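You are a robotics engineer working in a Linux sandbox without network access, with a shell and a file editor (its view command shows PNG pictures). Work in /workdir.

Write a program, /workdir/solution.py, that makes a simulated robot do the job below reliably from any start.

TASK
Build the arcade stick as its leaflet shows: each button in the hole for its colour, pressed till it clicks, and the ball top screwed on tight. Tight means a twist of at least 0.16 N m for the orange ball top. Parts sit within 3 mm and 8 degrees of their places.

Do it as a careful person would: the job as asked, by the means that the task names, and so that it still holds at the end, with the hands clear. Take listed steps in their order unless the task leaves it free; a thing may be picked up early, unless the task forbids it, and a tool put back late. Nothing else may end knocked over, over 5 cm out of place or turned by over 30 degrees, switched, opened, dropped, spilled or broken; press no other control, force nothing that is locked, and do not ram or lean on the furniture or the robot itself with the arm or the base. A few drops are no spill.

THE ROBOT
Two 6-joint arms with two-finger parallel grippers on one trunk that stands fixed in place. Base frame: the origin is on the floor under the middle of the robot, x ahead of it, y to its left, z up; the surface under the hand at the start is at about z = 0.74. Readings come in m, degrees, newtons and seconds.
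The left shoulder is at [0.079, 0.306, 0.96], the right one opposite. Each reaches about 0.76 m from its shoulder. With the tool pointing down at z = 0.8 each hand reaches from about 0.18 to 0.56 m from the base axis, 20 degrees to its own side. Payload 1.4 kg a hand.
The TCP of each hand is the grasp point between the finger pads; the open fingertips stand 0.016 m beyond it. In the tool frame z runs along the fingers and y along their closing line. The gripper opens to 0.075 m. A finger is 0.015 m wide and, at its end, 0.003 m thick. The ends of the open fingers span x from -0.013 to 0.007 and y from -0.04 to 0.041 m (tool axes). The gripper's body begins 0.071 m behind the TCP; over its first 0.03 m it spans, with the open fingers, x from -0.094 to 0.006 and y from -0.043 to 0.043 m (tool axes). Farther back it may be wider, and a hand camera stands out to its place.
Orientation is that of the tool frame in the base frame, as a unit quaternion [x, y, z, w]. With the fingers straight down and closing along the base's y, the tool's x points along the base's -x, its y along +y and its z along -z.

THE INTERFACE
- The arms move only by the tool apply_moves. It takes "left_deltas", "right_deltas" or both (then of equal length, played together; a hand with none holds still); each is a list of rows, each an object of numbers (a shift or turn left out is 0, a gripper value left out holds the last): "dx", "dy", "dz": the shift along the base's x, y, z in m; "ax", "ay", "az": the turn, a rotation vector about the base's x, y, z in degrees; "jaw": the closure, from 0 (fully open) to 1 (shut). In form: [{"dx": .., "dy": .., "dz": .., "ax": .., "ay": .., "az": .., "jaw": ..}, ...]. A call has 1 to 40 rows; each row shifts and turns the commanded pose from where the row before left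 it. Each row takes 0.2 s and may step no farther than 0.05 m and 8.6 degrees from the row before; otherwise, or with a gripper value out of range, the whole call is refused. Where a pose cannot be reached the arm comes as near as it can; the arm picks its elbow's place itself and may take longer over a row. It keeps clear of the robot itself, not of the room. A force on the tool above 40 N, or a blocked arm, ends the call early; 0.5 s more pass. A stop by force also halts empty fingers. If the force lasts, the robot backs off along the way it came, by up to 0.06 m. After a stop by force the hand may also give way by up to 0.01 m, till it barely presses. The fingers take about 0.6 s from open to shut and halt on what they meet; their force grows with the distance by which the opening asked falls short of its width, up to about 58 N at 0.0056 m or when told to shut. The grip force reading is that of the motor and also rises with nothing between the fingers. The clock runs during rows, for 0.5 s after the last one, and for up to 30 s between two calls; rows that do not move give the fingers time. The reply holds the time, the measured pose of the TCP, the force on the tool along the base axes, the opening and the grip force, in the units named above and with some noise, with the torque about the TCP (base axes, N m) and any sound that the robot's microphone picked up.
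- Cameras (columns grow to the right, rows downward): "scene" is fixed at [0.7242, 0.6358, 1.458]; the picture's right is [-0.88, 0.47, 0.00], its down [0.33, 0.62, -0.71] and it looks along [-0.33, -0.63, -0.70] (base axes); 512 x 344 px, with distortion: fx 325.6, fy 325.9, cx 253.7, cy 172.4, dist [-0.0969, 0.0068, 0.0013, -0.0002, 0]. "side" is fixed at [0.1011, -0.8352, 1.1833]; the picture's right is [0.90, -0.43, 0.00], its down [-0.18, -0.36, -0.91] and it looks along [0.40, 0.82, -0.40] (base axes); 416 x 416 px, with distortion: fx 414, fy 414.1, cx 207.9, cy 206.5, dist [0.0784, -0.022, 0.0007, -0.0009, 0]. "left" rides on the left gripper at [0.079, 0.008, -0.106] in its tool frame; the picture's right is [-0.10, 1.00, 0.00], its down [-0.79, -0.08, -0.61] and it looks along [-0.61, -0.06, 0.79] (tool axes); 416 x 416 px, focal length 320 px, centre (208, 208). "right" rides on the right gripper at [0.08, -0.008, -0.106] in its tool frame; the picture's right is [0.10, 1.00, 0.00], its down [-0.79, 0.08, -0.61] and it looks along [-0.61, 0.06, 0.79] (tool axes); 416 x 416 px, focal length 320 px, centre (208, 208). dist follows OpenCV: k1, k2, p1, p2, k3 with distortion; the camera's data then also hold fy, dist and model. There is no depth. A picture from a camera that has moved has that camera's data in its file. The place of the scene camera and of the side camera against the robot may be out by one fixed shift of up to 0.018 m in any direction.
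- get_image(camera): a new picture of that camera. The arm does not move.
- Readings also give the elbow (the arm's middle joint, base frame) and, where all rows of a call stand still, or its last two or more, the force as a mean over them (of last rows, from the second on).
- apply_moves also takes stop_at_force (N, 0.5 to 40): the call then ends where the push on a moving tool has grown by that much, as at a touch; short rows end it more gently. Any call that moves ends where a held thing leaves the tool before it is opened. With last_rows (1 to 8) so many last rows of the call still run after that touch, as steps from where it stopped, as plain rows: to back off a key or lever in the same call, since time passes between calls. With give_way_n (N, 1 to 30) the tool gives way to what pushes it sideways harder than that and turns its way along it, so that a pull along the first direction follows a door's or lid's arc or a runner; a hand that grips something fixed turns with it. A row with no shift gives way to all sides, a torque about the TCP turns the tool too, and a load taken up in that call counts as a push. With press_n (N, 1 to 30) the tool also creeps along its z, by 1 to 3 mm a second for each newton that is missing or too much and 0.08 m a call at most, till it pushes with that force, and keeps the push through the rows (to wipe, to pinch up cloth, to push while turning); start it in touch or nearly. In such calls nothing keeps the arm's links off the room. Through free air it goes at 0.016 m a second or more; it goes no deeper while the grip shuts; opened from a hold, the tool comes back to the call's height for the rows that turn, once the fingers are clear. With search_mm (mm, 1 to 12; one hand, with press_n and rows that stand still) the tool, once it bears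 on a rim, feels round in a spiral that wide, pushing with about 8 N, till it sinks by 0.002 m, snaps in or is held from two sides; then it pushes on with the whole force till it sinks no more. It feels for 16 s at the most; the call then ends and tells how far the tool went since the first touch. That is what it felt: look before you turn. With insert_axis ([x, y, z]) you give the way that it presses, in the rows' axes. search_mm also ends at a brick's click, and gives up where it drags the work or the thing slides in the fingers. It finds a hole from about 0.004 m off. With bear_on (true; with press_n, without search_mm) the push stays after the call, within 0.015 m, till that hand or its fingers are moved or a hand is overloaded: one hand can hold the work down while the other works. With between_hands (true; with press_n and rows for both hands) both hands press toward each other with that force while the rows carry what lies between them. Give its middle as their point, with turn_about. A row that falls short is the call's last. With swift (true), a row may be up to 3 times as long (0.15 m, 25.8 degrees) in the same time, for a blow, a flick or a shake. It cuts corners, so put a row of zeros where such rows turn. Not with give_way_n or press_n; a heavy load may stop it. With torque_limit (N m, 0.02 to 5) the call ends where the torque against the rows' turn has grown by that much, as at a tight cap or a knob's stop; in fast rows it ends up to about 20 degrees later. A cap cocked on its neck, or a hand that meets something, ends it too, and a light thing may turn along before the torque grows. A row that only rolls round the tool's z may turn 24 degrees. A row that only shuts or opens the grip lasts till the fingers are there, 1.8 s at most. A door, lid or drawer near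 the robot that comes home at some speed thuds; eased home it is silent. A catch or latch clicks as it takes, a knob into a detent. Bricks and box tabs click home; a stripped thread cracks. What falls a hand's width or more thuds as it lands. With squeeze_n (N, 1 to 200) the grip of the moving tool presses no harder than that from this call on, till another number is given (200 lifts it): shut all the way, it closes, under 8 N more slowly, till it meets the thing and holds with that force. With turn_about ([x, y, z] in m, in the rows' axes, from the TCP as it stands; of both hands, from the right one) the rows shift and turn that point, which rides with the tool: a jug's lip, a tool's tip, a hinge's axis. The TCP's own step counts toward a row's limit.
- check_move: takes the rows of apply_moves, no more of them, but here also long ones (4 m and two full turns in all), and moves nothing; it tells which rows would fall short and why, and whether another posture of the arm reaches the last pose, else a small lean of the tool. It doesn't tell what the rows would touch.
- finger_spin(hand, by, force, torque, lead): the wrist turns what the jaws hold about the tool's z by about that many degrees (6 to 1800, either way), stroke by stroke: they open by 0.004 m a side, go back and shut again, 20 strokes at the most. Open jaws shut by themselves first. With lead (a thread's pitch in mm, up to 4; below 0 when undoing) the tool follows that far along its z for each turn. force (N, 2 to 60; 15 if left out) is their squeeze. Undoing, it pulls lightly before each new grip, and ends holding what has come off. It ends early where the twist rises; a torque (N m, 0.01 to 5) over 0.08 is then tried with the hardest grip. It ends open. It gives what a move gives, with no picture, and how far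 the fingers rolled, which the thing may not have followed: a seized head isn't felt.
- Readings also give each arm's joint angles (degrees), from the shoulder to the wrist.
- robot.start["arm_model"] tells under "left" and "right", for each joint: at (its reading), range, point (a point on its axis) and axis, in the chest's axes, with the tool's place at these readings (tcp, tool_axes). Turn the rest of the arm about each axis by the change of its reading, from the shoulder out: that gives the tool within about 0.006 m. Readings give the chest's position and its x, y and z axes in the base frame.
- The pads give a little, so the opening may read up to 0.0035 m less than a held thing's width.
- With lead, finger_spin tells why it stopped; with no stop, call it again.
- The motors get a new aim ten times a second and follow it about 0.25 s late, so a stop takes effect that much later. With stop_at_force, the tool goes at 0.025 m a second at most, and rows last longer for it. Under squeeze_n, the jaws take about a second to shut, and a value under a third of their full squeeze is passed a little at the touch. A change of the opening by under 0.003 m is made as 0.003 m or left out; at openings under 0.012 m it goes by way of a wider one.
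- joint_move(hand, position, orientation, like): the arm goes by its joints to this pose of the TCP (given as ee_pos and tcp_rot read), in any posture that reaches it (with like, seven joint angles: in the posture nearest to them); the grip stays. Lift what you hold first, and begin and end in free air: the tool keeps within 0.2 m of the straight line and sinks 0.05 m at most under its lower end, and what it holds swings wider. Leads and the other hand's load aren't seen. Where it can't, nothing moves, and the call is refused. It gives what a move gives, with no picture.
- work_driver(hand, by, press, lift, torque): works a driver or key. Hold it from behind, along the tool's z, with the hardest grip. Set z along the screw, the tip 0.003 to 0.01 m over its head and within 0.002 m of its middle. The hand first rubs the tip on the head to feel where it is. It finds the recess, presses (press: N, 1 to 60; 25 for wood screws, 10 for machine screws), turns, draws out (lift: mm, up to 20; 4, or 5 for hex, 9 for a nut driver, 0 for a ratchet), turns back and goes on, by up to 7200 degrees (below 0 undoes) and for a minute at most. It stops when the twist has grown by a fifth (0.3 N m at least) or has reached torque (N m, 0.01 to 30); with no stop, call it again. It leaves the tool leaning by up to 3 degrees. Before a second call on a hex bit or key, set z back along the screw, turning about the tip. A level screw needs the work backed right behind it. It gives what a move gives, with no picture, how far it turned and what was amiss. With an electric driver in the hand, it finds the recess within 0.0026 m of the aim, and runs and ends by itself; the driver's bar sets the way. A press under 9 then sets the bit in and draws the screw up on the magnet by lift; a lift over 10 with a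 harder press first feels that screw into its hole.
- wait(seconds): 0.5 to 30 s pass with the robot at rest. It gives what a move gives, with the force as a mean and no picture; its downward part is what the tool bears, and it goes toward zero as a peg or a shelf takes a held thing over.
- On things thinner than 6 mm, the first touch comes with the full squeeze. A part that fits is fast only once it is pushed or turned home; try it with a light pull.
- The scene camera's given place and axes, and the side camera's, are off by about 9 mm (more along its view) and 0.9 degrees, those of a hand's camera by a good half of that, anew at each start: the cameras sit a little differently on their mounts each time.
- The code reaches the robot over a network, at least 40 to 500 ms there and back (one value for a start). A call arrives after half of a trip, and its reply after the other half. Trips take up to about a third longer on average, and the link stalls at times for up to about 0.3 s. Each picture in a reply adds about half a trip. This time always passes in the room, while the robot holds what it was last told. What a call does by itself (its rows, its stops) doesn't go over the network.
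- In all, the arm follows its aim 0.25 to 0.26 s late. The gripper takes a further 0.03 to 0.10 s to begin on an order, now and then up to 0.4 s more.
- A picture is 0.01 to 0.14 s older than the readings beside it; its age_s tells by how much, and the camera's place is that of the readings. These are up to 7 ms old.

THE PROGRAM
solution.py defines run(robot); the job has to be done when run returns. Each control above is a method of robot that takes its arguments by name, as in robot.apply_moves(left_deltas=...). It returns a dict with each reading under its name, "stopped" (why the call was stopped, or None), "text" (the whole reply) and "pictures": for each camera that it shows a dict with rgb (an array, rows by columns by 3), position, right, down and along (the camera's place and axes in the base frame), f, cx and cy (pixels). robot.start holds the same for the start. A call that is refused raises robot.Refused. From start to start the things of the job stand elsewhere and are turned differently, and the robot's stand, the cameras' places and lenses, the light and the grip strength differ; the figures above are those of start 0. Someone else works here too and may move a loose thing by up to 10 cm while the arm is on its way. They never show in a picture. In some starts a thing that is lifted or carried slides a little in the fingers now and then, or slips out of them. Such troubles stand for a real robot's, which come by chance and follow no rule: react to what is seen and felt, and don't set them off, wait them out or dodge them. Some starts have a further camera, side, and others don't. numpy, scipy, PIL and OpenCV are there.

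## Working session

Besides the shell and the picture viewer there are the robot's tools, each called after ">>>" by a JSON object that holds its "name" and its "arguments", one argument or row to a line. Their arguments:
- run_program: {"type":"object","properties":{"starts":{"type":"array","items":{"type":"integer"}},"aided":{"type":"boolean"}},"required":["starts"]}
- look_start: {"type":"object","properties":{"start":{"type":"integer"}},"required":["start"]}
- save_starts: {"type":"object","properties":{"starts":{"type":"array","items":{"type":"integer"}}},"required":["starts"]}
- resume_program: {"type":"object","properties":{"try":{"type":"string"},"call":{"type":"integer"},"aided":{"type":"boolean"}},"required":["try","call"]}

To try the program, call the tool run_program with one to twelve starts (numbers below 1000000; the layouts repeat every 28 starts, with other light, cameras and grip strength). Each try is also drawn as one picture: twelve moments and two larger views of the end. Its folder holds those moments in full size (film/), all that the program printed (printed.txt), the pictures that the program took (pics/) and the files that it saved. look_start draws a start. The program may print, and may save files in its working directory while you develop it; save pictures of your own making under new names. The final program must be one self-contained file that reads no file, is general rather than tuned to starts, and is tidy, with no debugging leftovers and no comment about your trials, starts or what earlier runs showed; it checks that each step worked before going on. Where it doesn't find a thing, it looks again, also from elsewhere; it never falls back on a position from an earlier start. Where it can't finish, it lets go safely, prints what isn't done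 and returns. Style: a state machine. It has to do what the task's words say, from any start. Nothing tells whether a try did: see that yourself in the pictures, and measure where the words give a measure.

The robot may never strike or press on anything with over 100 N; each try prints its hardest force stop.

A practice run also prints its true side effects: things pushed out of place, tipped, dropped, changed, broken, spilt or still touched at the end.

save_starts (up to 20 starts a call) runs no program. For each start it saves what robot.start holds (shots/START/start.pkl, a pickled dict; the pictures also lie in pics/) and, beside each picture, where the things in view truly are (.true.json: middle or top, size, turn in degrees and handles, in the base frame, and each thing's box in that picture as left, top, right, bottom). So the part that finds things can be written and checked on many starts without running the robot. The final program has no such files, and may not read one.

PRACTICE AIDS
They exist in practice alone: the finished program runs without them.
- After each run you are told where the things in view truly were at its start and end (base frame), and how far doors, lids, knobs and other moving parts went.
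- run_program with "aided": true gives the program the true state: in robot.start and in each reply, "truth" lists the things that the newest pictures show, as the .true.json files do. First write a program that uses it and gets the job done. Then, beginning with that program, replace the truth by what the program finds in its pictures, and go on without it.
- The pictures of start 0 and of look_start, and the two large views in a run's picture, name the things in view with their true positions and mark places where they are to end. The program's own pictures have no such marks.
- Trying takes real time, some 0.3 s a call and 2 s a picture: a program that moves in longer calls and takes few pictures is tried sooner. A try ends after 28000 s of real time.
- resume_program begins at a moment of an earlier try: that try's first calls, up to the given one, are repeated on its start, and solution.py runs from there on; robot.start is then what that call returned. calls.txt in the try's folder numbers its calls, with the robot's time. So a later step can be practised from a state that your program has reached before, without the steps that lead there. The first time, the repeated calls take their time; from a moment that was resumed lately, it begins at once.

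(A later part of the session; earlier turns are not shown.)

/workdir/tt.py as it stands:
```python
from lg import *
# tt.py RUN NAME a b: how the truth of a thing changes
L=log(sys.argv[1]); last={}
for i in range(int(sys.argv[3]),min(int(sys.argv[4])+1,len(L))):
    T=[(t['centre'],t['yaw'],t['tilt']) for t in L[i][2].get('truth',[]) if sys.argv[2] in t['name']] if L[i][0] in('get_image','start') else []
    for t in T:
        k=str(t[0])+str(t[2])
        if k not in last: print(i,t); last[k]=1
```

```bash
cd /workdir && cat src/m4b_find.py
```

```text
# ---------------------------------------------------------------------------------------------
# Finding the loose parts, and what else is on the table

# Colours, as log(red / green) and log(blue / green), with their spreads.
TINTS = {'red': (1.25, -0.4, 0.4, 0.4), 'yellow': (0.23, -1.7, 0.2, 0.65),
         'green': (-0.7, -0.8, 0.4, 0.4), 'blue': (-0.35, 0.55, 0.35, 0.35),
         'purple': (0.6, 0.7, 0.3, 0.4), 'orange': (0.75, -1.5, 0.2, 0.6),
         'white': (0.04, -0.1, 0.13, 0.22), 'black': (0.18, -0.28, 0.35, 0.5),
         'wood': (0.23, -0.42, 0.13, 0.22), 'brown': (0.3, -0.22, 0.2, 0.25)}
# Under a sheen, a vivid colour keeps its hue: that, its spread (degrees) and the least saturation.
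HUES = {'red': (4, 10, 0.3), 'orange': (24, 5, 0.5), 'yellow': (47, 9, 0.42),
        'green': (124, 28, 0.17), 'blue': (221, 18, 0.2), 'purple': (282, 25, 0.2)}
LIT_WOOD = np.array([4.94, 4.7, 4.33])      # the table with its sheen, as logarithms of its colours

# For each kind of part: its colour, the height at which to look for it, the radius of a spot
# that it fills, and a radius beyond it (mm).
LOOKS = {**{f'{colour} button': (colour, 20, 11, 28)
            for colour in ('red', 'yellow', 'green', 'blue', 'purple', 'white')},
         'ball top': ('orange', 20, 11, 28), 'dust washer': ('white', 11, 20, 32),
         'shaft cover': ('black', 11, 8, 24), 'palm rest': ('brown', 11, 0, 0)}

MAP_REACH = length(MAP_POINTS[..., None, :] - ARM_BASES).min(-1)      # from the nearer arm
PATCH = CELL * np.moveaxis(np.mgrid[-28:29, -28:29], 0, -1)


def averaged(image, region):
    """For each cell of a map, its mean over a region of the PATCH round that cell."""
    margin = min(np.argwhere(region).min(), len(region) - 1 - np.argwhere(region).max())
    kernel = np.float32(region[margin:len(region) - margin, margin:len(region) - margin])
    return cv2.filter2D(np.float32(image), -1, kernel / kernel.sum(),
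                        borderType=cv2.BORDER_CONSTANT)


def ring(inner, outer):
    return (length(PATCH) >= inner) & (length(PATCH) <= outer)


def likeness(logs, shown, colour):
    """How much (up to 1) a map, given by the logarithms of its colours, shows a colour."""
    if colour == 'brown':
        return np.clip(logs @ [5, -10, 5], -1, 0.5)
    red, blue, red_spread, blue_spread = TINTS[colour]
    like = np.exp(-((logs[..., 0] - logs[..., 1] - red) / red_spread) ** 2
                  - ((logs[..., 2] - logs[..., 1] - blue) / blue_spread) ** 2)
    if colour in ('white', 'black'):
        light, around = logs[..., 2] if colour == 'white' else logs.max(2), ring(25 * MM, 45 * MM)
        contrast = light - averaged(light * shown, around) / (averaged(shown, around) + 1e-4)
        like = like * np.clip(2 * contrast if colour == 'white' else -1.5 * contrast - 0.3, 0, 1)
    if colour in HUES:
        hue, spread, palest = HUES[colour]
        hsv = cv2.cvtColor(np.float32(np.exp(logs)), cv2.COLOR_RGB2HSV)
        by_hue = np.exp(-(((hsv[..., 0] - hue + 180) % 360 - 180) / spread) ** 2)
        like = np.maximum(like, by_hue * np.clip((hsv[..., 1] - palest) / 0.2, 0, 1))
    return like


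def in_sight(view, points, bench):
    """Whether the view shows points, which the case or the robot's body may hide."""
    toward = unit(view.eye - points)
    shown = view.shows(view.project(points), 3) & (toward[..., 2] > np.sin(17 * DEG))
    points, toward, clear = points[shown], toward[shown], True
    for solid in (bench.case_solid(), PLATFORM):
        for height in solid.pose[2, 3] + solid.half[2] * np.array([-0.7, 0.2, 0.95]):
            way = np.maximum(height - points[:, 2:], 0) / toward[:, 2:]
            clear = clear & (solid.distance(points + way * toward) > 0)
    shown[shown] = clear
    return shown


def beyond_case(bench, places):
    return (abs((places - bench.case[:2, 3]) @ bench.case[:2, :2]) - CASE_HALF).max(-1)


def ground(bench, places):
    """The level of the table, or of the case's top, at places."""
    return TABLE + CASE_HEIGHT * (beyond_case(bench, places) < 0)


def colour_maps(views, bench, height, colours):
    """Maps of colours, as the views show them at a height over the ground; and where they do."""
    points = map_at(ground(bench, MAP_POINTS) + height)
    sums, total = np.zeros((len(colours),) + points.shape[:2]), np.zeros(points.shape[:2])
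    for view in views:
        shown = in_sight(view, points, bench)
        smooth = cv2.GaussianBlur(view.rgb, (0, 0), 1)
        image = sample(smooth, view.project(points), cv2.INTER_LINEAR)
        weight = shown * (0.3 / length(points - view.eye)) ** 2
        sums += [weight * likeness(np.log(image + 8), shown, colour) for colour in colours]
        total += weight
    return dict(zip(colours, sums / (total + 0.1))), total > 0


def spot_votes(image, inner, outer, vivid):
    """How much a spot stands out against all sides; a vivid one may have its like beside it."""
    sector = np.rint(bearing(PATCH) / (30 * DEG)) % 12
    sides = [averaged(image, ring(outer, outer + 14 * MM) & (sector == k)) for k in range(12)]
    return averaged(image, ring(0, inner)) - (2 * np.mean(sides, 0) if vivid else np.max(sides, 0))


def bar_votes(image, yaw):
    """How much a bar of the palm rest's size stands out against both sides."""
    local = PATCH @ turn('z', yaw)[:2, :2]
    beyond = (abs(local) - REST.half[:2]).max(-1)
    sides = [averaged(image, (beyond > 0) & (beyond < 25 * MM) & (sign * local[..., 1] > 0))
             for sign in (-1, 1)]
    return averaged(image, beyond < 0) - np.max(sides, 0)


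def likely_places(views, bench, names):
    """For each kind of part, places and yaws at which the views seem to show it, the best first."""
    maps = {}
    for height in {LOOKS[name][1] for name in names}:
        colours = sorted({LOOKS[name][0] for name in names if LOOKS[name][1] == height})
        maps[height], seen = colour_maps(views, bench, height * MM, colours + ['wood'])
    floor = (maps[height]['wood'] > 0.15) | ~seen | (beyond_case(bench, MAP_POINTS) < 0)
    free = (MAP_REACH < 0.77) & (abs(beyond_case(bench, MAP_POINTS)) > 6 * MM)
    for solid in bench.on_case():
        free &= solid.distance(map_at(solid.pose[2, 3])) > 4 * MM
    for part in bench.loose:
        free &= length(MAP_POINTS - part.place[:2]) > 12 * MM
    holes = carry(bench.case, RING_MIDDLES[:-1])[:, :2]
    places = {}
    for name in names:
        colour, height, inner, outer = LOOKS[name]
        if inner:
            votes = spot_votes(maps[height][colour], inner * MM, outer * MM, colour in HUES)[None]
        else:
            votes = np.array([bar_votes(maps[height][colour], yaw)
                              for yaw in np.arange(0, 180, 5) * DEG])
        best = votes.max(0) * free * averaged(floor, ring(30 * MM, 60 * MM))
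        if colour == 'black':
            best *= length(MAP_POINTS[..., None, :] - holes).min(-1) > 26 * MM
        least = 0.22 if colour in HUES else 0.12
        cells = np.argwhere((best == cv2.dilate(best, np.ones((9, 9)))) & (best > least))
        places[name] = [(MAP_POINTS[i, j], votes[:, i, j].argmax() * np.pi / len(votes))
                        for i, j in cells[np.argsort(-best[tuple(cells.T)])][:12]]
    return places


def unobstructed(view, bench, points, part=None):
    """The view with those things masked that stand between it and the points of a part."""
    points = points[::len(points) // 24 + 1]
    way = points[:, None] + (view.eye - points)[:, None] * np.linspace(0.12, 1, 30)[:, None] ** 1.5
    return view.without(solid.corners() for solid in bench.things(part) + [PLATFORM]
                        if solid.distance(way).min() < 0 < solid.distance(points).mean())


def best_views(views, bench, points, count, part=None):
    """The views that show the points of a part best, taken from places apart from each other."""
    middle, chosen = points.mean(0), []
    merits = [in_sight(view, points, bench).mean() ** 2 / length(middle - view.eye)
              for view in views]
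    for k in np.argsort(merits)[::-1]:
        if merits[k] > max(0.3 * max(merits), 0.5) and len(chosen) < count and all(
                length(views[k].eye - view.eye) > 30 * MM for view in chosen):
            view = unobstructed(views[k], bench, points, part)
            chosen += [view] * bool(view.shows(view.project(points), 2, BY_THING).mean() > 0.5)
    return chosen


def silhouette(view, points):
    return cv2.fillConvexPoly(0 * view.hidden, cv2.convexHull(np.int32(view.project(points))), 1)


def sticks_out(view, points, colour):
    """Whether the view shows a vivid colour some way outside the points, too."""
    scale = length(points[0] - view.eye) / view.focal[0]
    beyond = scale * cv2.distanceTransform(1 - silhouette(view, points), cv2.DIST_L2, 3)
    band = (beyond > 3 * MM) & (beyond < 8 * MM) & (view.hidden == 0)
    like = likeness(np.log(cv2.GaussianBlur(view.rgb, (0, 0), 1) + 8), band, colour)
    return (like[band] > 0.4).sum() > 0.08 * band.sum()


def has_colour(view, points, colour, background):
    """Whether the view shows the colour within the points, rather than that of the background."""
    inside = silhouette(view, points)
    around = cv2.dilate(inside, np.ones((25, 25))) - inside
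    inside, around = (view.rgb[mask > view.hidden] for mask in (inside, around))
    if not len(inside) or not len(around):
        return False
    logs = np.log(np.median(inside, 0) + 8)
    contrast = logs.mean() - np.log(np.percentile(around, 30) + 8)
    if colour == 'brown':      # under a sheen, a trace of red is all that is left of it
        return logs[0] - logs[1] > 0.08
    if colour in (background, 'black'):
        return contrast > 0.2 if colour == background else contrast < -0.15
    own, other = (length(logs[::2] - logs[1] - TINTS[name][:2]) for name in (colour, background))
    return own < 1.4 * other


def fit_in_views(views, shape, guess, draws):
    """Fits a part to one view after the other; its score is then the mean over the views."""
    scores = []
    for view in views:
        blur = transfer(view.eye, guess.pose[:3, 3]) @ view.arm.doubt(view.q)
        guess = fit_part(view, shape, guess, draws, blur)
        scores.append(guess.merit)
        if max(scores) < 0.2 * len(scores):
            break
    guess.score = sum(scores) / (len(views) + 0.3)
    return guess


def resting_guesses(shape, place, yaw, level):
    """The ways in which a part may lie at a place, the usual one first."""
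    levels = [level + RAILS_HEIGHT, level] if shape is WASHER and level == TABLE else [level]
    ways = [(yaw, tilt, level) for level in levels for tilt in shape.stands]
    ways += [(turned, tilt, level) for tilt in shape.lies
             for turned in np.arange(0, 180 if shape.reversible else 360, 30) * DEG]
    for turned, tilt, level in ways:
        pose = shape.lying(place, turned, tilt, level)
        swing = 10 * DEG if tilt in shape.lies else 3 * DEG * (shape is REST)
        pivot = transfer(np.r_[place, level], pose[:3, 3])
        yield Guess(pose, pivot @ columns(6 * MM, 6 * MM, 0.5 * MM, 0, 0, swing))


def leaning_guesses(bench, shape, near):
    """The ways in which a part that has fallen may lean on something, near a pose."""
    place, yaw = near[:2, 3], bearing(near[:3, 0])
    for turned, tilt in np.multiply(shape.leans, DEG):
        pose = shift(*place) @ turn('z', yaw + turned) @ turn('y', tilt) @ shift(*-shape.middle)
        pose = shape.resting(pose, ground(bench, carry(pose, shape.hull())[:, :2]))
        yield Guess(pose, columns(6 * MM, 6 * MM, 5 * MM, 4 * DEG, 4 * DEG, 3 * DEG))


def cocked_guesses(bench, shape, place):
    """The ways in which a button that has fallen may stick in one of the holes near a place."""
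    holes = [step.seat(bench.case, 0) for step in bench.steps if step.shape in BUTTONS]
    spreads = columns(3 * MM, 3 * MM, 3 * MM, 12 * DEG, 12 * DEG, 0)
    guess = Guess(shift(z=-14 * MM), transfer(14 * MM * UP, np.zeros(3)) @ spreads)
    return [guess.carried(hole @ turn('z', yaw) @ shift(3 * MM, 0, 8 * MM) @ turn('y', 42 * DEG))
            for hole in holes if shape in BUTTONS and length(hole[:2, 3] - place) < 28 * MM
            for yaw in np.arange(0, 360, 45) * DEG]


def sliding_guesses(shape, pose):
    """The places along its length where the palm rest may be, since its long edges fit there."""
    spreads = columns(7 * MM, MM, 2 * MM, DEG, DEG, DEG / 2)
    return [Guess(shift(x=along), spreads).carried(pose)
            for along in np.arange(-100, 101, 20) * MM if shape is REST]


def examine(views, bench, name, place, yaw, habit, part=None):
    """How the views show a kind of part to lie at about a place; or None.

    habit is the edge score by which the usual way of lying is preferred to the others.
    """
    shape, level, fits = SHAPES[name], ground(bench, place), []
    among_rings = LOOKS[name][0] == 'white' and level > TABLE      # whose holes look like it
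    guesses = list(resting_guesses(shape, place, yaw, level))
    views = best_views(views, bench, carry(guesses[0].pose, shape.hull()), 3, part)
    if not views:
        return None

    def best_with(guesses, draws, handicap):
        for guess in guesses:
            fit = fit_in_views(views, shape, guess, draws)
            outline = carry(fit.pose, shape.hull())
            hollow = among_rings and np.mean([has_colour(view, outline, 'white', 'white')
                                              for view in views]) <= 0.5
            fit.score -= handicap + 0.4 * (hollow or bench.is_taken(shape.solids(fit.pose)))
            fits.append(fit)
        return max(fits, key=lambda fit: fit.score)

    best_with(guesses[:1], 6, 0)
    best = best_with(guesses[1:], 6, habit)
    if 0.15 < best.score < 0.55:
        best_with(leaning_guesses(bench, shape, best.pose), 20, habit + 0.08)
        best = best_with(cocked_guesses(bench, shape, place), 40, habit)
    return best_with(sliding_guesses(shape, best.pose), 6, habit + 0.04)


def find_parts(views, bench, names, habit):
    """Looks for a loose part for each of the names, and notes on the bench those that it finds."""
    kinds = [name for name in LOOKS if name in names]
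    for name, places in likely_places(views, bench, kinds).items():
        shape, count, fits = SHAPES[name], names.count(name), []
        for place, yaw in places:
            taken = ([part.place for part in bench.loose]
                     + [fit.pose[:3, 3] for fit in fits if fit.score > 0.4])
            if sum(fit.score > 0.55 for fit in fits) < count and all(
                    length(place - other[:2]) > 22 * MM for other in taken):
                fits += filter(None, [examine(views, bench, name, place, yaw, habit)])
        fits = sorted((fit for fit in fits if fit.score > 0.38), key=lambda fit: -fit.score)
        for fit in fits[:count]:
            plain = 'button' in name and fit.score > 0.5 and tilt_of(fit.pose) < DEG
            bench.loose.append(Part(name, shape, fit, studied=plain))


def find_hole(views, bench, centre, expected):
    """The direction of the hole of a ball: as the views show it, else as expected."""
    rng = np.random.default_rng(0)
    directions = unit(rng.normal(size=(6000, 3)))
    across = unit(np.cross(directions, rng.normal(size=(6000, 3))))
    rim = circle(1, 0, 8)[:, :2] @ np.stack([across, np.cross(directions, across)], 1)
    mouths = centre + BALL.middle[2] * directions
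    guess = Guess(shift(*centre - BALL.middle), columns(MM, MM, MM, 0, 0, 0))
    sums, total = 0, 0.3
    for view in views:
        fit = fit_in_views([view], BALL, guess, 1)
        places = mouths + fit.seen[:3, 3] + BALL.middle - centre
        red = np.log(cv2.GaussianBlur(view.rgb[..., 0], (0, 0), 0.8) + 8)
        inner, outer = (sample(red, view.project(places[:, None] + radius * rim), cv2.INTER_LINEAR)
                        for radius in (1.6 * MM, 5 * MM))
        facing = (unit(view.eye - places) * directions).sum(1)
        weight = np.clip(facing - 0.3, 0, 1) * in_sight(view, places, bench) * (fit.score > 0.25)
        sums, total = sums + weight * (outer.min(1) - inner.mean(1)), total + weight
    darkness = sums / total
    if np.max(darkness) < 0.12:
        return expected
    near = directions @ directions[darkness.argmax()] > np.cos(20 * DEG)
    return unit(np.maximum(darkness - darkness.max() / 2, 0) * near @ directions)


def shows_underside(views, rest):
    """Whether the views show the palm rest's grey underside where its wooden top should be."""
    top, shares = carry(rest, REST.hull() * [0.9, 0.5, 0] + REST.height * UP), []
    for view in views:
        warmth, pixels = np.log(view.rgb + 8) @ np.float32([1, 0, -1]), view.project(top)
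        on_top = sample(warmth, pixels[None])[0][view.shows(pixels, 2)]
        shares += list(on_top / np.percentile(warmth, 70))
    return np.median(shares or 1) < 0.3


def along_rails(views, washer):
    """The washer's pose, turned so that its x runs along the rails on which it lies."""
    foot = shift(*washer[:2, 3], TABLE)

    def merit(yaw):
        board = foot @ turn('z', yaw) @ shift(y=-RAILS_PLACE)
        doubt = transfer(foot[:3, 3], board[:3, 3]) @ columns(MM, MM, 0, 0, 0, 3 * DEG)
        fits = [fit_part(view, BOARD, Guess(board, doubt), draws=3) for view in views]
        return sum(fit.merit for fit in fits), np.mean([
            yaw + step_between(board, fit.pose)[5] for fit in fits])

    _, yaw = max(map(merit, np.arange(0, 360, 8) * DEG))
    return shift(*washer[:3, 3]) @ turn('z', yaw)


def case_in(view, bench):
    """The case as the view shows it between what stands on it, near where it is thought to be."""
    view = view.without(solid.corners() for solid in bench.on_case())
    return fit_case(view, Guess(bench.case, columns(MM, MM, 0, 0, 0, 0.3 * DEG)))


def hanging_guess(step, case):
    """The ways in which a part may have got stuck on the way to its seat."""
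    if step.shape in BUTTONS:          # cocked in the hole, it leans on the rim
        pose, pivot = step.seat(case, -5 * MM), 9 * MM
        spreads = 1.5 * MM, 1.5 * MM, 4 * MM, 25 * DEG, 25 * DEG, 0
    else:
        way, tilt = step.rims[0] - step.home - step.leeway / 2, 5 * DEG * (step.shape is not BALL)
        pose, pivot = step.seat(case, step.rims[0] - way / 2), step.shape.middle[2]
        spreads = 0.8 * MM, 0.8 * MM, way / 3, tilt, tilt, DEG * (step.shape is REST)
    return Guess(pose, transfer(pivot * UP, np.zeros(3)) @ columns(*spreads))


def fit_at_seat(view, bench, step, leeway):
    """By what edge score the view speaks for a part being in its seat, at most leeway short of
    home; and if it rather shows the part hanging above that, how."""
    height, head, colour = step.home + leeway / 2, step.shape.head, LOOKS[step.name][0]
    points = carry(step.seat(bench.case, height), head.hull())
    case = case_in(view.without([points]), bench)
    if case is None or view.shows(view.project(points), 2).mean() <= (0.7 if head is REST else 0.3):
        return 0, None
    view, slack = unobstructed(view, bench, points), 0.6 * MM if case.matched > 40 else 1.2 * MM
    play = columns(*leeway / 3 * UP + slack, 0, 0, DEG / 2 * (head is REST))
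    home = fit_part(view, head, Guess(step.seat(case.pose, height), play), draws=4)
    askew = fit_part(view, head, hanging_guess(step, case.pose), draws=150)
    slid = [fit_part(view, head, guess, draws=6) for guess in sliding_guesses(head, askew.pose)]
    askew = max([askew] + slid, key=lambda fit: fit.merit)
    for fit in (home, askew):
        fit.score *= has_colour(view, carry(fit.seen, head.hull()), colour, 'white')
    plain = home.score > (0.5 if head is REST else 0.28) and home.surprise < 4
    if 'button' in step.name and colour in HUES:
        view = view.without(solid.corners() for solid in bench.on_case())
        plain = plain and not sticks_out(view, carry(home.seen, head.hull()), colour)
    blends = head is COVER and unit(view.eye - points[0])[2] > 0.9      # from above, it looks grey
    lead = np.clip(home.score - askew.merit + 0.1, -0.18, 0.12 if plain else 0 if blends else -0.05)
    askew.pose = bench.case @ invert(case.pose) @ askew.pose
    return lead, askew if lead < 0.05 and askew.score > 0.4 else None


def room_on_table(solids):
    """For each cell of the map, its distance from the solids just above the table."""
    points = map_at(TABLE + 10 * MM)
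    return reduce(np.minimum, (solid.distance(points) for solid in solids))


def hull_of(cells):
    """The cells of the map within the convex hull of some."""
    hull = np.zeros(cells.shape, np.uint8)
    return cv2.fillConvexPoly(hull, cv2.convexHull(np.int32(np.argwhere(cells)[:, ::-1])), 1) > 0


def log_colours(view, points):
    return np.log(sample(view.rgb, view.project(points), cv2.INTER_LINEAR) + 8)


def usual_colour(views, bench, points):
    """The logarithms of the colour that the views mostly show at the points."""
    logs = np.vstack([log_colours(view, points[None])[0][in_sight(view, points, bench)]
                      for view in views])
    return np.median(logs - logs[:, 1:2], 0) + np.median(logs[:, 1])


def white_balance(views, bench):
    """The gains for a camera's colours with which its views show the case's top as grey."""
    top = map_at(TABLE + CASE_HEIGHT + MM)[beyond_case(bench, MAP_POINTS) < 0]
    colour = np.exp(usual_colour(views, bench, top)) - 8
    return colour.mean() / colour


class Terrain:
    """Where the table is bare, and how high the things that are no part of the job may be."""

    def __init__(self, views, bench):
        room = room_on_table(bench.things())
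        known, points = room < 18 * MM, map_at(TABLE)
        bench.firm |= hull_of(known)       # between things that stand on it, the table is there
        usual = {arm: usual_colour([view for view in views if view.arm is arm], bench,
                                   points[bench.firm][::7]) for arm in {view.arm for view in views}}
        wood, seen = np.zeros(known.shape), np.zeros(known.shape, bool)
        for view in views:
            view = view.without(carry(part.guess.pose, part.shape.hull()) for part in bench.loose
                                if view.frames(view.project(part.place), -40))
            shown = in_sight(view, points, bench)
            logs = log_colours(view, points) - usual[view.arm] + LIT_WOOD
            shown &= logs.mean(2) > LIT_WOOD.mean() - 0.7      # dark things take on the wood's tint
            wood = np.maximum(wood, shown * likeness(logs, shown, 'wood'))
            seen |= shown
        wooden = ndimage.binary_opening(ndimage.median_filter(wood, 3) > 0.4)
        labels, _ = ndimage.label(wooden | known)
        self.bare = labels == np.bincount(labels[known]).argmax()
        taken = ndimage.binary_opening(seen & ~self.bare & hull_of(self.bare))
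        taken = ndimage.binary_propagation(taken & (room > 60 * MM), mask=taken)      # no shadows
        taken = ndimage.binary_fill_holes(taken)
        heights = taken * (25 * MM + 2 * CELL * ndimage.distance_transform_edt(taken))
        levels = np.arange(27) * 2 * CELL
        self.field = 2 * CELL * ndimage.distance_transform_edt(
            ndimage.maximum_filter(heights, 2)[::2, ::2, None] <= levels)
        self.bounds = np.r_[MAP_CORNER, TABLE] + np.outer([0, 2 * CELL], self.field.shape)

    def distance(self, points):
        cells = np.moveaxis(points - self.bounds[0], -1, 0) / (2 * CELL)
        return ndimage.map_coordinates(self.field, cells, order=1, cval=1.0) - CELL

    def is_bare(self, points):
        return ndimage.map_coordinates(self.bare, ((points[:, :2] - MAP_CORNER) / CELL).T, order=0)


def free_places(bench, solids, needed):
    """Places spread over the bare table, near the case, with so much room round them."""
    room = np.minimum(CELL * ndimage.distance_transform_edt(bench.terrain.bare),
                      room_on_table(solids))
    merit = (np.minimum(room, needed + 30 * MM) - 0.3 * abs(MAP_REACH - 0.38)
             - 0.1 * beyond_case(bench, MAP_POINTS))
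    handy = (abs(MAP_REACH - 0.4) <= 0.2) & (MAP_POINTS[..., 0] >= 0.2)
    merit[(room < needed) | ~handy | ~bench.firm] = -np.inf
    places = []
    while len(places) < 12 and merit.max() > -np.inf:
        places.append(MAP_POINTS[np.unravel_index(merit.argmax(), merit.shape)])
        merit[length(MAP_POINTS - places[-1]) < 80 * MM] = -np.inf
    return places


def spots_for(bench, part, lying):
    """Poses in which a part can be set down: standing, and if need be on its side."""
    shape, solids = part.shape, bench.solids(part)
    if bench.rack is not None:
        if shape is WASHER and not lying:
            return [bench.rack]
        solids.append(drum(bench.rack, 90 * MM, -0.1, 0.1))
    places = free_places(bench, solids, min(length(shape.hull()[:, :2]).max(), 55 * MM) + 25 * MM)
    yaws = np.arange(0, 180, 20 if shape is REST else 180) * DEG
    ways = [(place, yaw, 0.0) for place in places for yaw in yaws]
    if lying:
        ways += [(place, yaw * DEG, tilt) for place in places[:3] for yaw in range(0, 360, 45)
                 for tilt in ((np.pi / 2,) if shape in (BALL, REST) else shape.lies)]
    spots = [shape.lying(*way, TABLE) for way in ways]
    if shape is REST:
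        line = np.linspace(-1, 1, 12)[:, None] * [REST.half[0], 0, 0] + REST.middle
        spots = [spot for spot in spots
                 if min(solid.distance(carry(spot, line)).min() for solid in solids) > 40 * MM
                 and bench.terrain.is_bare(carry(spot, line)).all()]
    return spots
```

```bash
cd /workdir && export OMP_NUM_THREADS=1; python3 tt.py 069_start296 rest 0 910 | cut -c1-200 | head; cat src/m3_plan.py
```

```text
0 ([0.669, 0.504, 0.748], -170.0, 0)


# ---------------------------------------------------------------------------------------------
# Keeping clear of things

def finger_surface():
    """Points on a finger (mm), each with the room that it needs."""
    points = []
    for z in (16, 10, 3, -5, -14, -24, -36, -48, -60):
        far = np.interp(z, (-60, -20, 10, 16), (-92, -43, -11, -7))
        thick = np.interp(z, (-50, -28, -16, 8, 16), (23, 14.5, 8.6, 3.8, 3))
        far_thick = np.interp(z, (-50, -24, 16), (23, 8, 3))
        room = np.interp(z, (-60, -48, 3), (7, 5, 0))
        for t in np.linspace(0, 1, int((6.5 - far) / (7 + room * 2)) + 2):
            x = 6.5 + t * (far - 6.5)
            points.append((x, thick + t * (far_thick - thick), z, room))
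            if t in (0, 1):
                points.append((x, 0, z, room))
    return np.array(points)


FINGER_SURFACE = finger_surface()
FINGER_ROOM = 12 * MM      # by which the fingers open wider than a part
BODY_BALLS = np.array([(x, y, -94, 33) for x in (-72, -44, -16) for y in (-28, 28)]
                      + [(-44, 0, -135, 55)] + [(x, 0, -125, 12) for x in (22, 44, 66)]) * MM
HOUSING = shift(0, 4 * MM, -23 * MM)      # the camera's body is behind its lens


def hand_balls(arm, opening):
    """Balls (x, y, z, radius) in the tool's frame that cover the hand and its camera."""
    fingers = [np.c_[points, FINGER_SURFACE[:, 3] * MM]
               for points in finger_points(FINGER_SURFACE[:, :3], opening)]
    lens, housing = arm.given_mount[:3, 3], (arm.given_mount @ HOUSING)[:3, 3]
    return np.vstack(fingers + [BODY_BALLS, np.r_[lens, 6 * MM], np.r_[housing, 16 * MM]])


def link_balls(arm, q):
    """Balls along the forearm and the wrist, for a stack of joint readings."""
    elbow, forearm, wrist = np.moveaxis(arm.chain.joint_places(q), -2, 0)
    places = np.stack([elbow + t * (forearm - elbow) for t in np.linspace(0, 1, 5)] + [wrist], -2)
    return places, np.full(6, 55 * MM)


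def clearance(arm, q, balls, solids, limit=20 * MM):
    """For each of a stack of joint readings, the least room between arm and things, up to limit."""
    if len(q) > 400:
        return np.concatenate([clearance(arm, batch, balls, solids, limit)
                               for batch in np.array_split(q, len(q) // 400 + 1)])
    links, link_radii = link_balls(arm, q)
    points = np.concatenate([carry(arm.true_pose(q), balls[:, :3]), links], 1).reshape(-1, 3)
    radii = np.tile(np.r_[balls[:, 3], link_radii], len(q))
    room = np.minimum(points[:, 2] - radii - TABLE, limit)
    middles, spans = points.T.astype(np.float32, 'C'), np.float32(radii + limit)
    low, high = middles - spans, middles + spans
    lowest, highest = low.min(1, initial=np.inf), high.max(1, initial=-np.inf)
    for solid in solids:
        first, last = np.float32(solid.bounds)
        if (lowest < last).all() and (highest > first).all():
            near = np.flatnonzero(((low < last[:, None]) & (high > first[:, None])).all(0))
            room[near] = np.minimum(room[near], solid.distance(points[near]) - radii[near])
    return room.reshape(len(q), len(balls) + len(link_radii)).min(1)


def apart(first, last):
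    """How far the hand moves, at the most, between joint readings."""
    return abs(last - first) @ [0.6, 0.6, 0.4, 0.25, 0.2, 0.12]


def between(first, last, spacing):
    """Joint readings from first (left out) to last, no farther apart than spacing."""
    return np.linspace(first, last, int(apart(first, last) / spacing) + 2)[1:]


def detours(arm, q):
    """Joint readings by which a path may leave q: lifted, high up, then ever farther at random."""
    pose = arm.true_pose(q)
    outward = unit((pose[:3, 3] - arm.chain.base) * [1, 1, 0])
    lifts = np.array([(40, 0), (40, 40), (80, 20), (80, 80), (0, 60), (130, 130)]) * MM
    high = tool_pose(arm.chain.base + 0.3 * outward + UP, bearing(outward), 10 * DEG)
    steps = np.random.default_rng(0).normal(np.r_[0.7 * UP, 0, 0, 0], 1, (50, 6))
    steps *= np.repeat([60 * MM, 15 * DEG], 3) * np.linspace(0.3, 1.5, len(steps))[:, None]
    return arm.joints_for(np.array([*rigid(np.eye(3), lifts @ [UP, -outward]) @ pose, high,
                                    *displaced(pose, steps)]))


def find_path(arm, start, goal, balls, solids, margin):
    """Joint readings that lead from start to goal, clear of all things by the margin; or None."""
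    ends = np.array([start, goal])
    spare = clearance(arm, ends, balls, solids) - 1.5 * MM

    def free(first, last):
        steps = between(first, last, 12 * MM)
        needed = (spare + apart(steps[:, None], ends) / 8).min(1, initial=margin)
        return (clearance(arm, steps, balls, solids) >= needed).all()

    def route_to(q, routes):
        nearest = sorted(routes, key=lambda route: apart(route[-1], q))[:4]
        return next((route for route in nearest if free(route[-1], q)), None)

    def corners():
        trees = [[start]], [[goal]]
        for pair in zip(detours(arm, start), detours(arm, goal)):
            for k, q in enumerate(pair):
                if arm.slack(q) > DEG and (own := route_to(q, trees[k])):
                    trees[k].append(own + [q])
                    if other := route_to(q, trees[1 - k]):
                        return (own + [q] + other[::-1])[::1 - 2 * k]
        return None

    route = [start, goal] if free(start, goal) else corners()
    if route is None:
        return None
    path = []
    while len(route) > 1:
        skip = next((k for k in range(len(route) - 1, 1, -1) if free(route[0], route[k])), 1)
        path += list(between(route[0], route[skip], 2.5 * margin))
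        route = route[skip:]


def vantages(arm, balls, solids, target, nearest, count, seed):
    """Tool poses, unlike each other, from which the camera sees the target from close by."""
    rng, n = np.random.default_rng(seed), 4000
    headings = bearing(target - arm.chain.base) + rng.uniform(-80, 80, n) * DEG
    tools = (tool_pose(np.zeros(3), headings, rng.uniform(-35, 40, n) * DEG)
             @ turn('x', rng.uniform(-15, 15, n) * DEG))
    cameras, distances = tools @ arm.mount(), nearest + rng.uniform(0, 0.6, n) ** 2
    aims = unit(cameras[:, :3, 2] - 0.3 * cameras[:, :3, 1])
    tools[:, :3, 3] = (target + rng.normal(size=(n, 3)) * [1, 1, 0] * distances[:, None] / 10
                       - aims * distances[:, None] - cameras[:, :3, 3])
    q = arm.joints_for(tools)
    good = np.flatnonzero((arm.slack(q) > 4 * DEG) & (aims[:, 2] < -0.4))
    nearest_first, good = good[np.argsort(distances[good])], []
    for batch in filter(len, np.array_split(nearest_first, len(nearest_first) // 400 + 1)):
        batch = batch[clearance(arm, q[batch], balls, solids, 40 * MM) > 35 * MM]
        sights = unit(carry(tools[batch], arm.mount()[None, :3, 3]) - target)
        rays = target + sights * np.geomspace(35 * MM, distances[batch], 10).T[..., None]
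        rays = rays[:, :, None] + circle(7 * MM, 0, 4)
        good += list(batch[np.min([solid.distance(rays) for solid in solids], (0, 2, 3)) > 0])
        if len(good) > 120:
            break
    if not good:
        return []
    q = q[good] * [3, 2, 2, 1, 1.5, 0.7]
    chosen = [length(q - q.mean(0)).argmin()]
    while len(chosen) < min(count, len(q)):
        chosen.append(length(q[:, None] - q[chosen]).min(1).argmax())
    return list(tools[good][chosen])


# ---------------------------------------------------------------------------------------------
# Choosing how to move a part

HOVER = 50 * MM
TRANSFER_COST = 5.0
HEADING_STEP = 4 * DEG


def on_table(pose):
    return pose[..., 2, 3] < TABLE + CASE_HEIGHT - 12 * MM


def on_rails(washer):
    return abs(washer[2, 3] - TABLE - RAILS_HEIGHT) < 6 * MM and tilt_of(washer) < 5 * DEG


def way_up(tool):
    """The direction in which the hand comes to a part and leaves: over the case, straight up."""
    return unit(UP - tool[..., :3, 2] * on_table(tool)[..., None])


def posture_costs(arm, tools, opening, solids, care=0.0):
    """What speaks against each of a stack of tool poses; care is the extra weight of their lean."""
    costs = np.full(len(tools), np.inf)
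    index = np.flatnonzero(tilt_of(tools) > np.pi - 64 * DEG)
    if len(index):
        index = index[arm.slack(arm.joints_for(tools[index])) > DEG]
    if not len(index):
        return costs
    rises = way_up(tools[index]) * np.array([0, 0.4, 1])[:, None, None] * HOVER
    q = arm.joints_for(rigid(np.eye(3), rises) @ tools[index])
    slack = arm.slack(q).min(0)
    room = clearance(arm, q.reshape(-1, 6), hand_balls(arm, opening), solids, 12 * MM)
    room = room.reshape(3, -1).min(0)
    lean = np.pi - tilt_of(tools[index])
    costs[index] = (9 * np.maximum(1 - slack / (9 * DEG), 0) ** 4 + 8 * (1 - room / (12 * MM)) ** 2
                    + (lean / (40 * DEG)) ** 2 + care * (lean / (30 * DEG)) ** 2
                    + ((q[0, :, 4] - np.pi / 2) / (45 * DEG)) ** 2 + (q[0, :, 5] / (100 * DEG)) ** 2
                    + np.where((room < -0.5 * MM) | (slack < 0), np.inf, 0))
    for pose in arm.shunned:
        costs += 6 * is_near(pose, tools, 30 * MM, 20 * DEG)
    return costs


def holding_costs(arm, shape, pose, solids, care=0.0):
    """For each grasp, what speaks against holding a part so at this pose, and the tool's pose."""
    racked = shape is WASHER and on_rails(pose)
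    if isinstance(shape, Turned) and not racked:
        favoured = UP if np.sin(tilt_of(pose)) > 0.14 else pose[:3, 3] - arm.chain.base
        pose = pose @ turn('z', bearing(favoured @ pose[:3, :3]))
    slants = shape.slants if on_table(pose) else np.zeros(1)
    slanted = shift(*shape.middle) @ turn('x', slants) @ shift(*-shape.middle)
    tools = ((pose @ shape.likes)[:, None] @ slanted).reshape(-1, 1, 4, 4) @ shape.grasps
    costs = posture_costs(arm, tools.reshape(-1, 4, 4), shape.width + FINGER_ROOM, solids, care)
    costs = costs.reshape(tools.shape[:2])
    costs += np.tile(abs(slants) / (2 * DEG), len(shape.likes))[:, None]
    if racked:         # the pads must not pinch the rails' corners along with the washer
        corner = abs(tools[..., :2, 1] @ pose[:2, :2]) @ RAILS_HALF
        costs += np.maximum(corner - 16 * MM, 0) / (0.2 * MM)
    best = costs.argmin(0), np.arange(len(shape.grasps))
    return costs[best], tools[best]


@cache
def grasp_costs(arm, shape):
    """What speaks against each grasp, wherever the part is."""
    balls = hand_balls(arm, shape.width + FINGER_ROOM)
    room = [solid.distance(carry(shape.grasps, balls[:, :3])) - balls[:, 3]
            for solid in shape.solids(np.eye(4))]
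    return np.where(np.min(room, (0, 2)) > 0, shape.grasp_costs, np.inf)


@dataclass
class Transfer:
    """One arm takes a part with the tool at a pose, and brings it to a spot or else to its seat."""
    cost: float
    arm: Arm
    take: np.ndarray
    spot: np.ndarray


def plan_transfer(arms, step, pose, seat, find_spots, solids, direct):
    """The first transfer on the cheapest way from where a part is to its seat.

    The way may lead over spots: poses at which the part is set down and taken anew. Unless
    direct is true, it leads over one at which the part stands upright, if there is any.
    """
    shape = step.shape

    def options(pose, care=0.0):
        costs, tools = zip(*(holding_costs(arm, shape, pose, solids, care) for arm in arms))
        return np.concatenate(costs), np.concatenate(tools)

    taking, takes = options(pose)
    grasping = np.concatenate([grasp_costs(arm, shape) for arm in arms])
    seating = options(seat, step.care)[0] + grasping
    onward, goals = seating + (0 if direct else 100), np.full(len(seating), -1)
    least_by_spot = taking.min() + seating.min() + TRANSFER_COST + 1
    spots = find_spots() if (taking + onward).min() > least_by_spot else []
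    if spots:
        resting = np.array([options(spot)[0] for spot in spots])
        trusted = np.array([[direct or tilt_of(spot) < DEG] for spot in spots])
        for _ in range(3):
            remaining = (resting + np.where(trusted, np.minimum(seating, onward), onward)).min(1)
            by_spot = resting + grasping + TRANSFER_COST + remaining[:, None]
            better = by_spot.min(0) < onward
            onward[better], goals[better] = by_spot.min(0)[better], by_spot.argmin(0)[better]
    k = (taking + onward).argmin()
    return Transfer(taking[k] + onward[k], arms[k // len(shape.grasps)], takes[k],
                    spots[goals[k]] if goals[k] >= 0 else None)


def plan_delivery(arm, part, goals, solids, care=0.0):
    """The best pose of the tool at which the part that it holds is at one of the goals; or None."""
    likes = part.shape.likes
    if isinstance(part.shape, Turned):
        likes = (likes[:, None] @ turn('z', np.arange(5) * 3 * DEG)).reshape(-1, 4, 4)
    tools = (np.reshape(goals, (-1, 1, 4, 4)) @ likes @ invert(part.guess.pose)).reshape(-1, 4, 4)
    costs = posture_costs(arm, tools, part.shape.width + FINGER_ROOM, solids, care)
    return tools[costs.argmin()] if np.isfinite(costs).any() else None


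def tools_about(arm, point, beyond, pitches):
    """Tool poses (pitches x headings, clockwise) that have a point so far beyond their TCP."""
    headings = bearing(point - arm.chain.base) + np.arange(27, -28, -1) * HEADING_STEP
    return tool_pose(point, headings, np.array(pitches)[:, None] * DEG) @ shift(z=-beyond)


def plan_touch(arms, point, beyond, opening, solids):
    """The arm and the tool's pose, as upright as may be, with which to get at a point; or None.

    The first of the arms is preferred.
    """
    plans = []
    for arm in arms:
        tools = tools_about(arm, point, beyond, range(-30, 61, 5))[:, ::3].reshape(-1, 4, 4)
        costs = posture_costs(arm, tools, opening, solids, care=2) + 2 * (arm is not arms[0])
        plans += [(costs.min(), arm, tools[costs.argmin()])] * bool(np.isfinite(costs).any())
    return min(plans, key=lambda plan: plan[0])[1:] if plans else None


def plan_stroke(arms, centre, opening, solids):
    """The arm and the tool's poses for the best clockwise stroke round a ball; or None."""
    plans = []
    for arm in arms:
        for tools in tools_about(arm, centre, 7 * MM, range(-12, 50, 6)):
            costs = posture_costs(arm, tools, opening, solids)
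            runs, _ = ndimage.label(costs < 5.5)
            longest = runs == np.bincount(runs, runs > 0).argmax()
            if runs.any() and longest.sum() > 8:
                merit = min(longest.sum(), 40) / (2 + costs[longest].mean())
                plans.append((merit, arm, tools[longest][-40:]))
    return max(plans, key=lambda plan: plan[0])[1:] if plans else None


def dragged(case, way):
    """About where the case ends when it is slid over the table by its shaft."""
    for _ in range(8):
        lever = case[:3, :2] @ STICK
        spin = np.cross(lever, way / 8) / (0.125 ** 2 + lever @ lever)
        case = displaced(case, np.r_[way / 8 - np.cross(spin, lever), spin])
    return case
```

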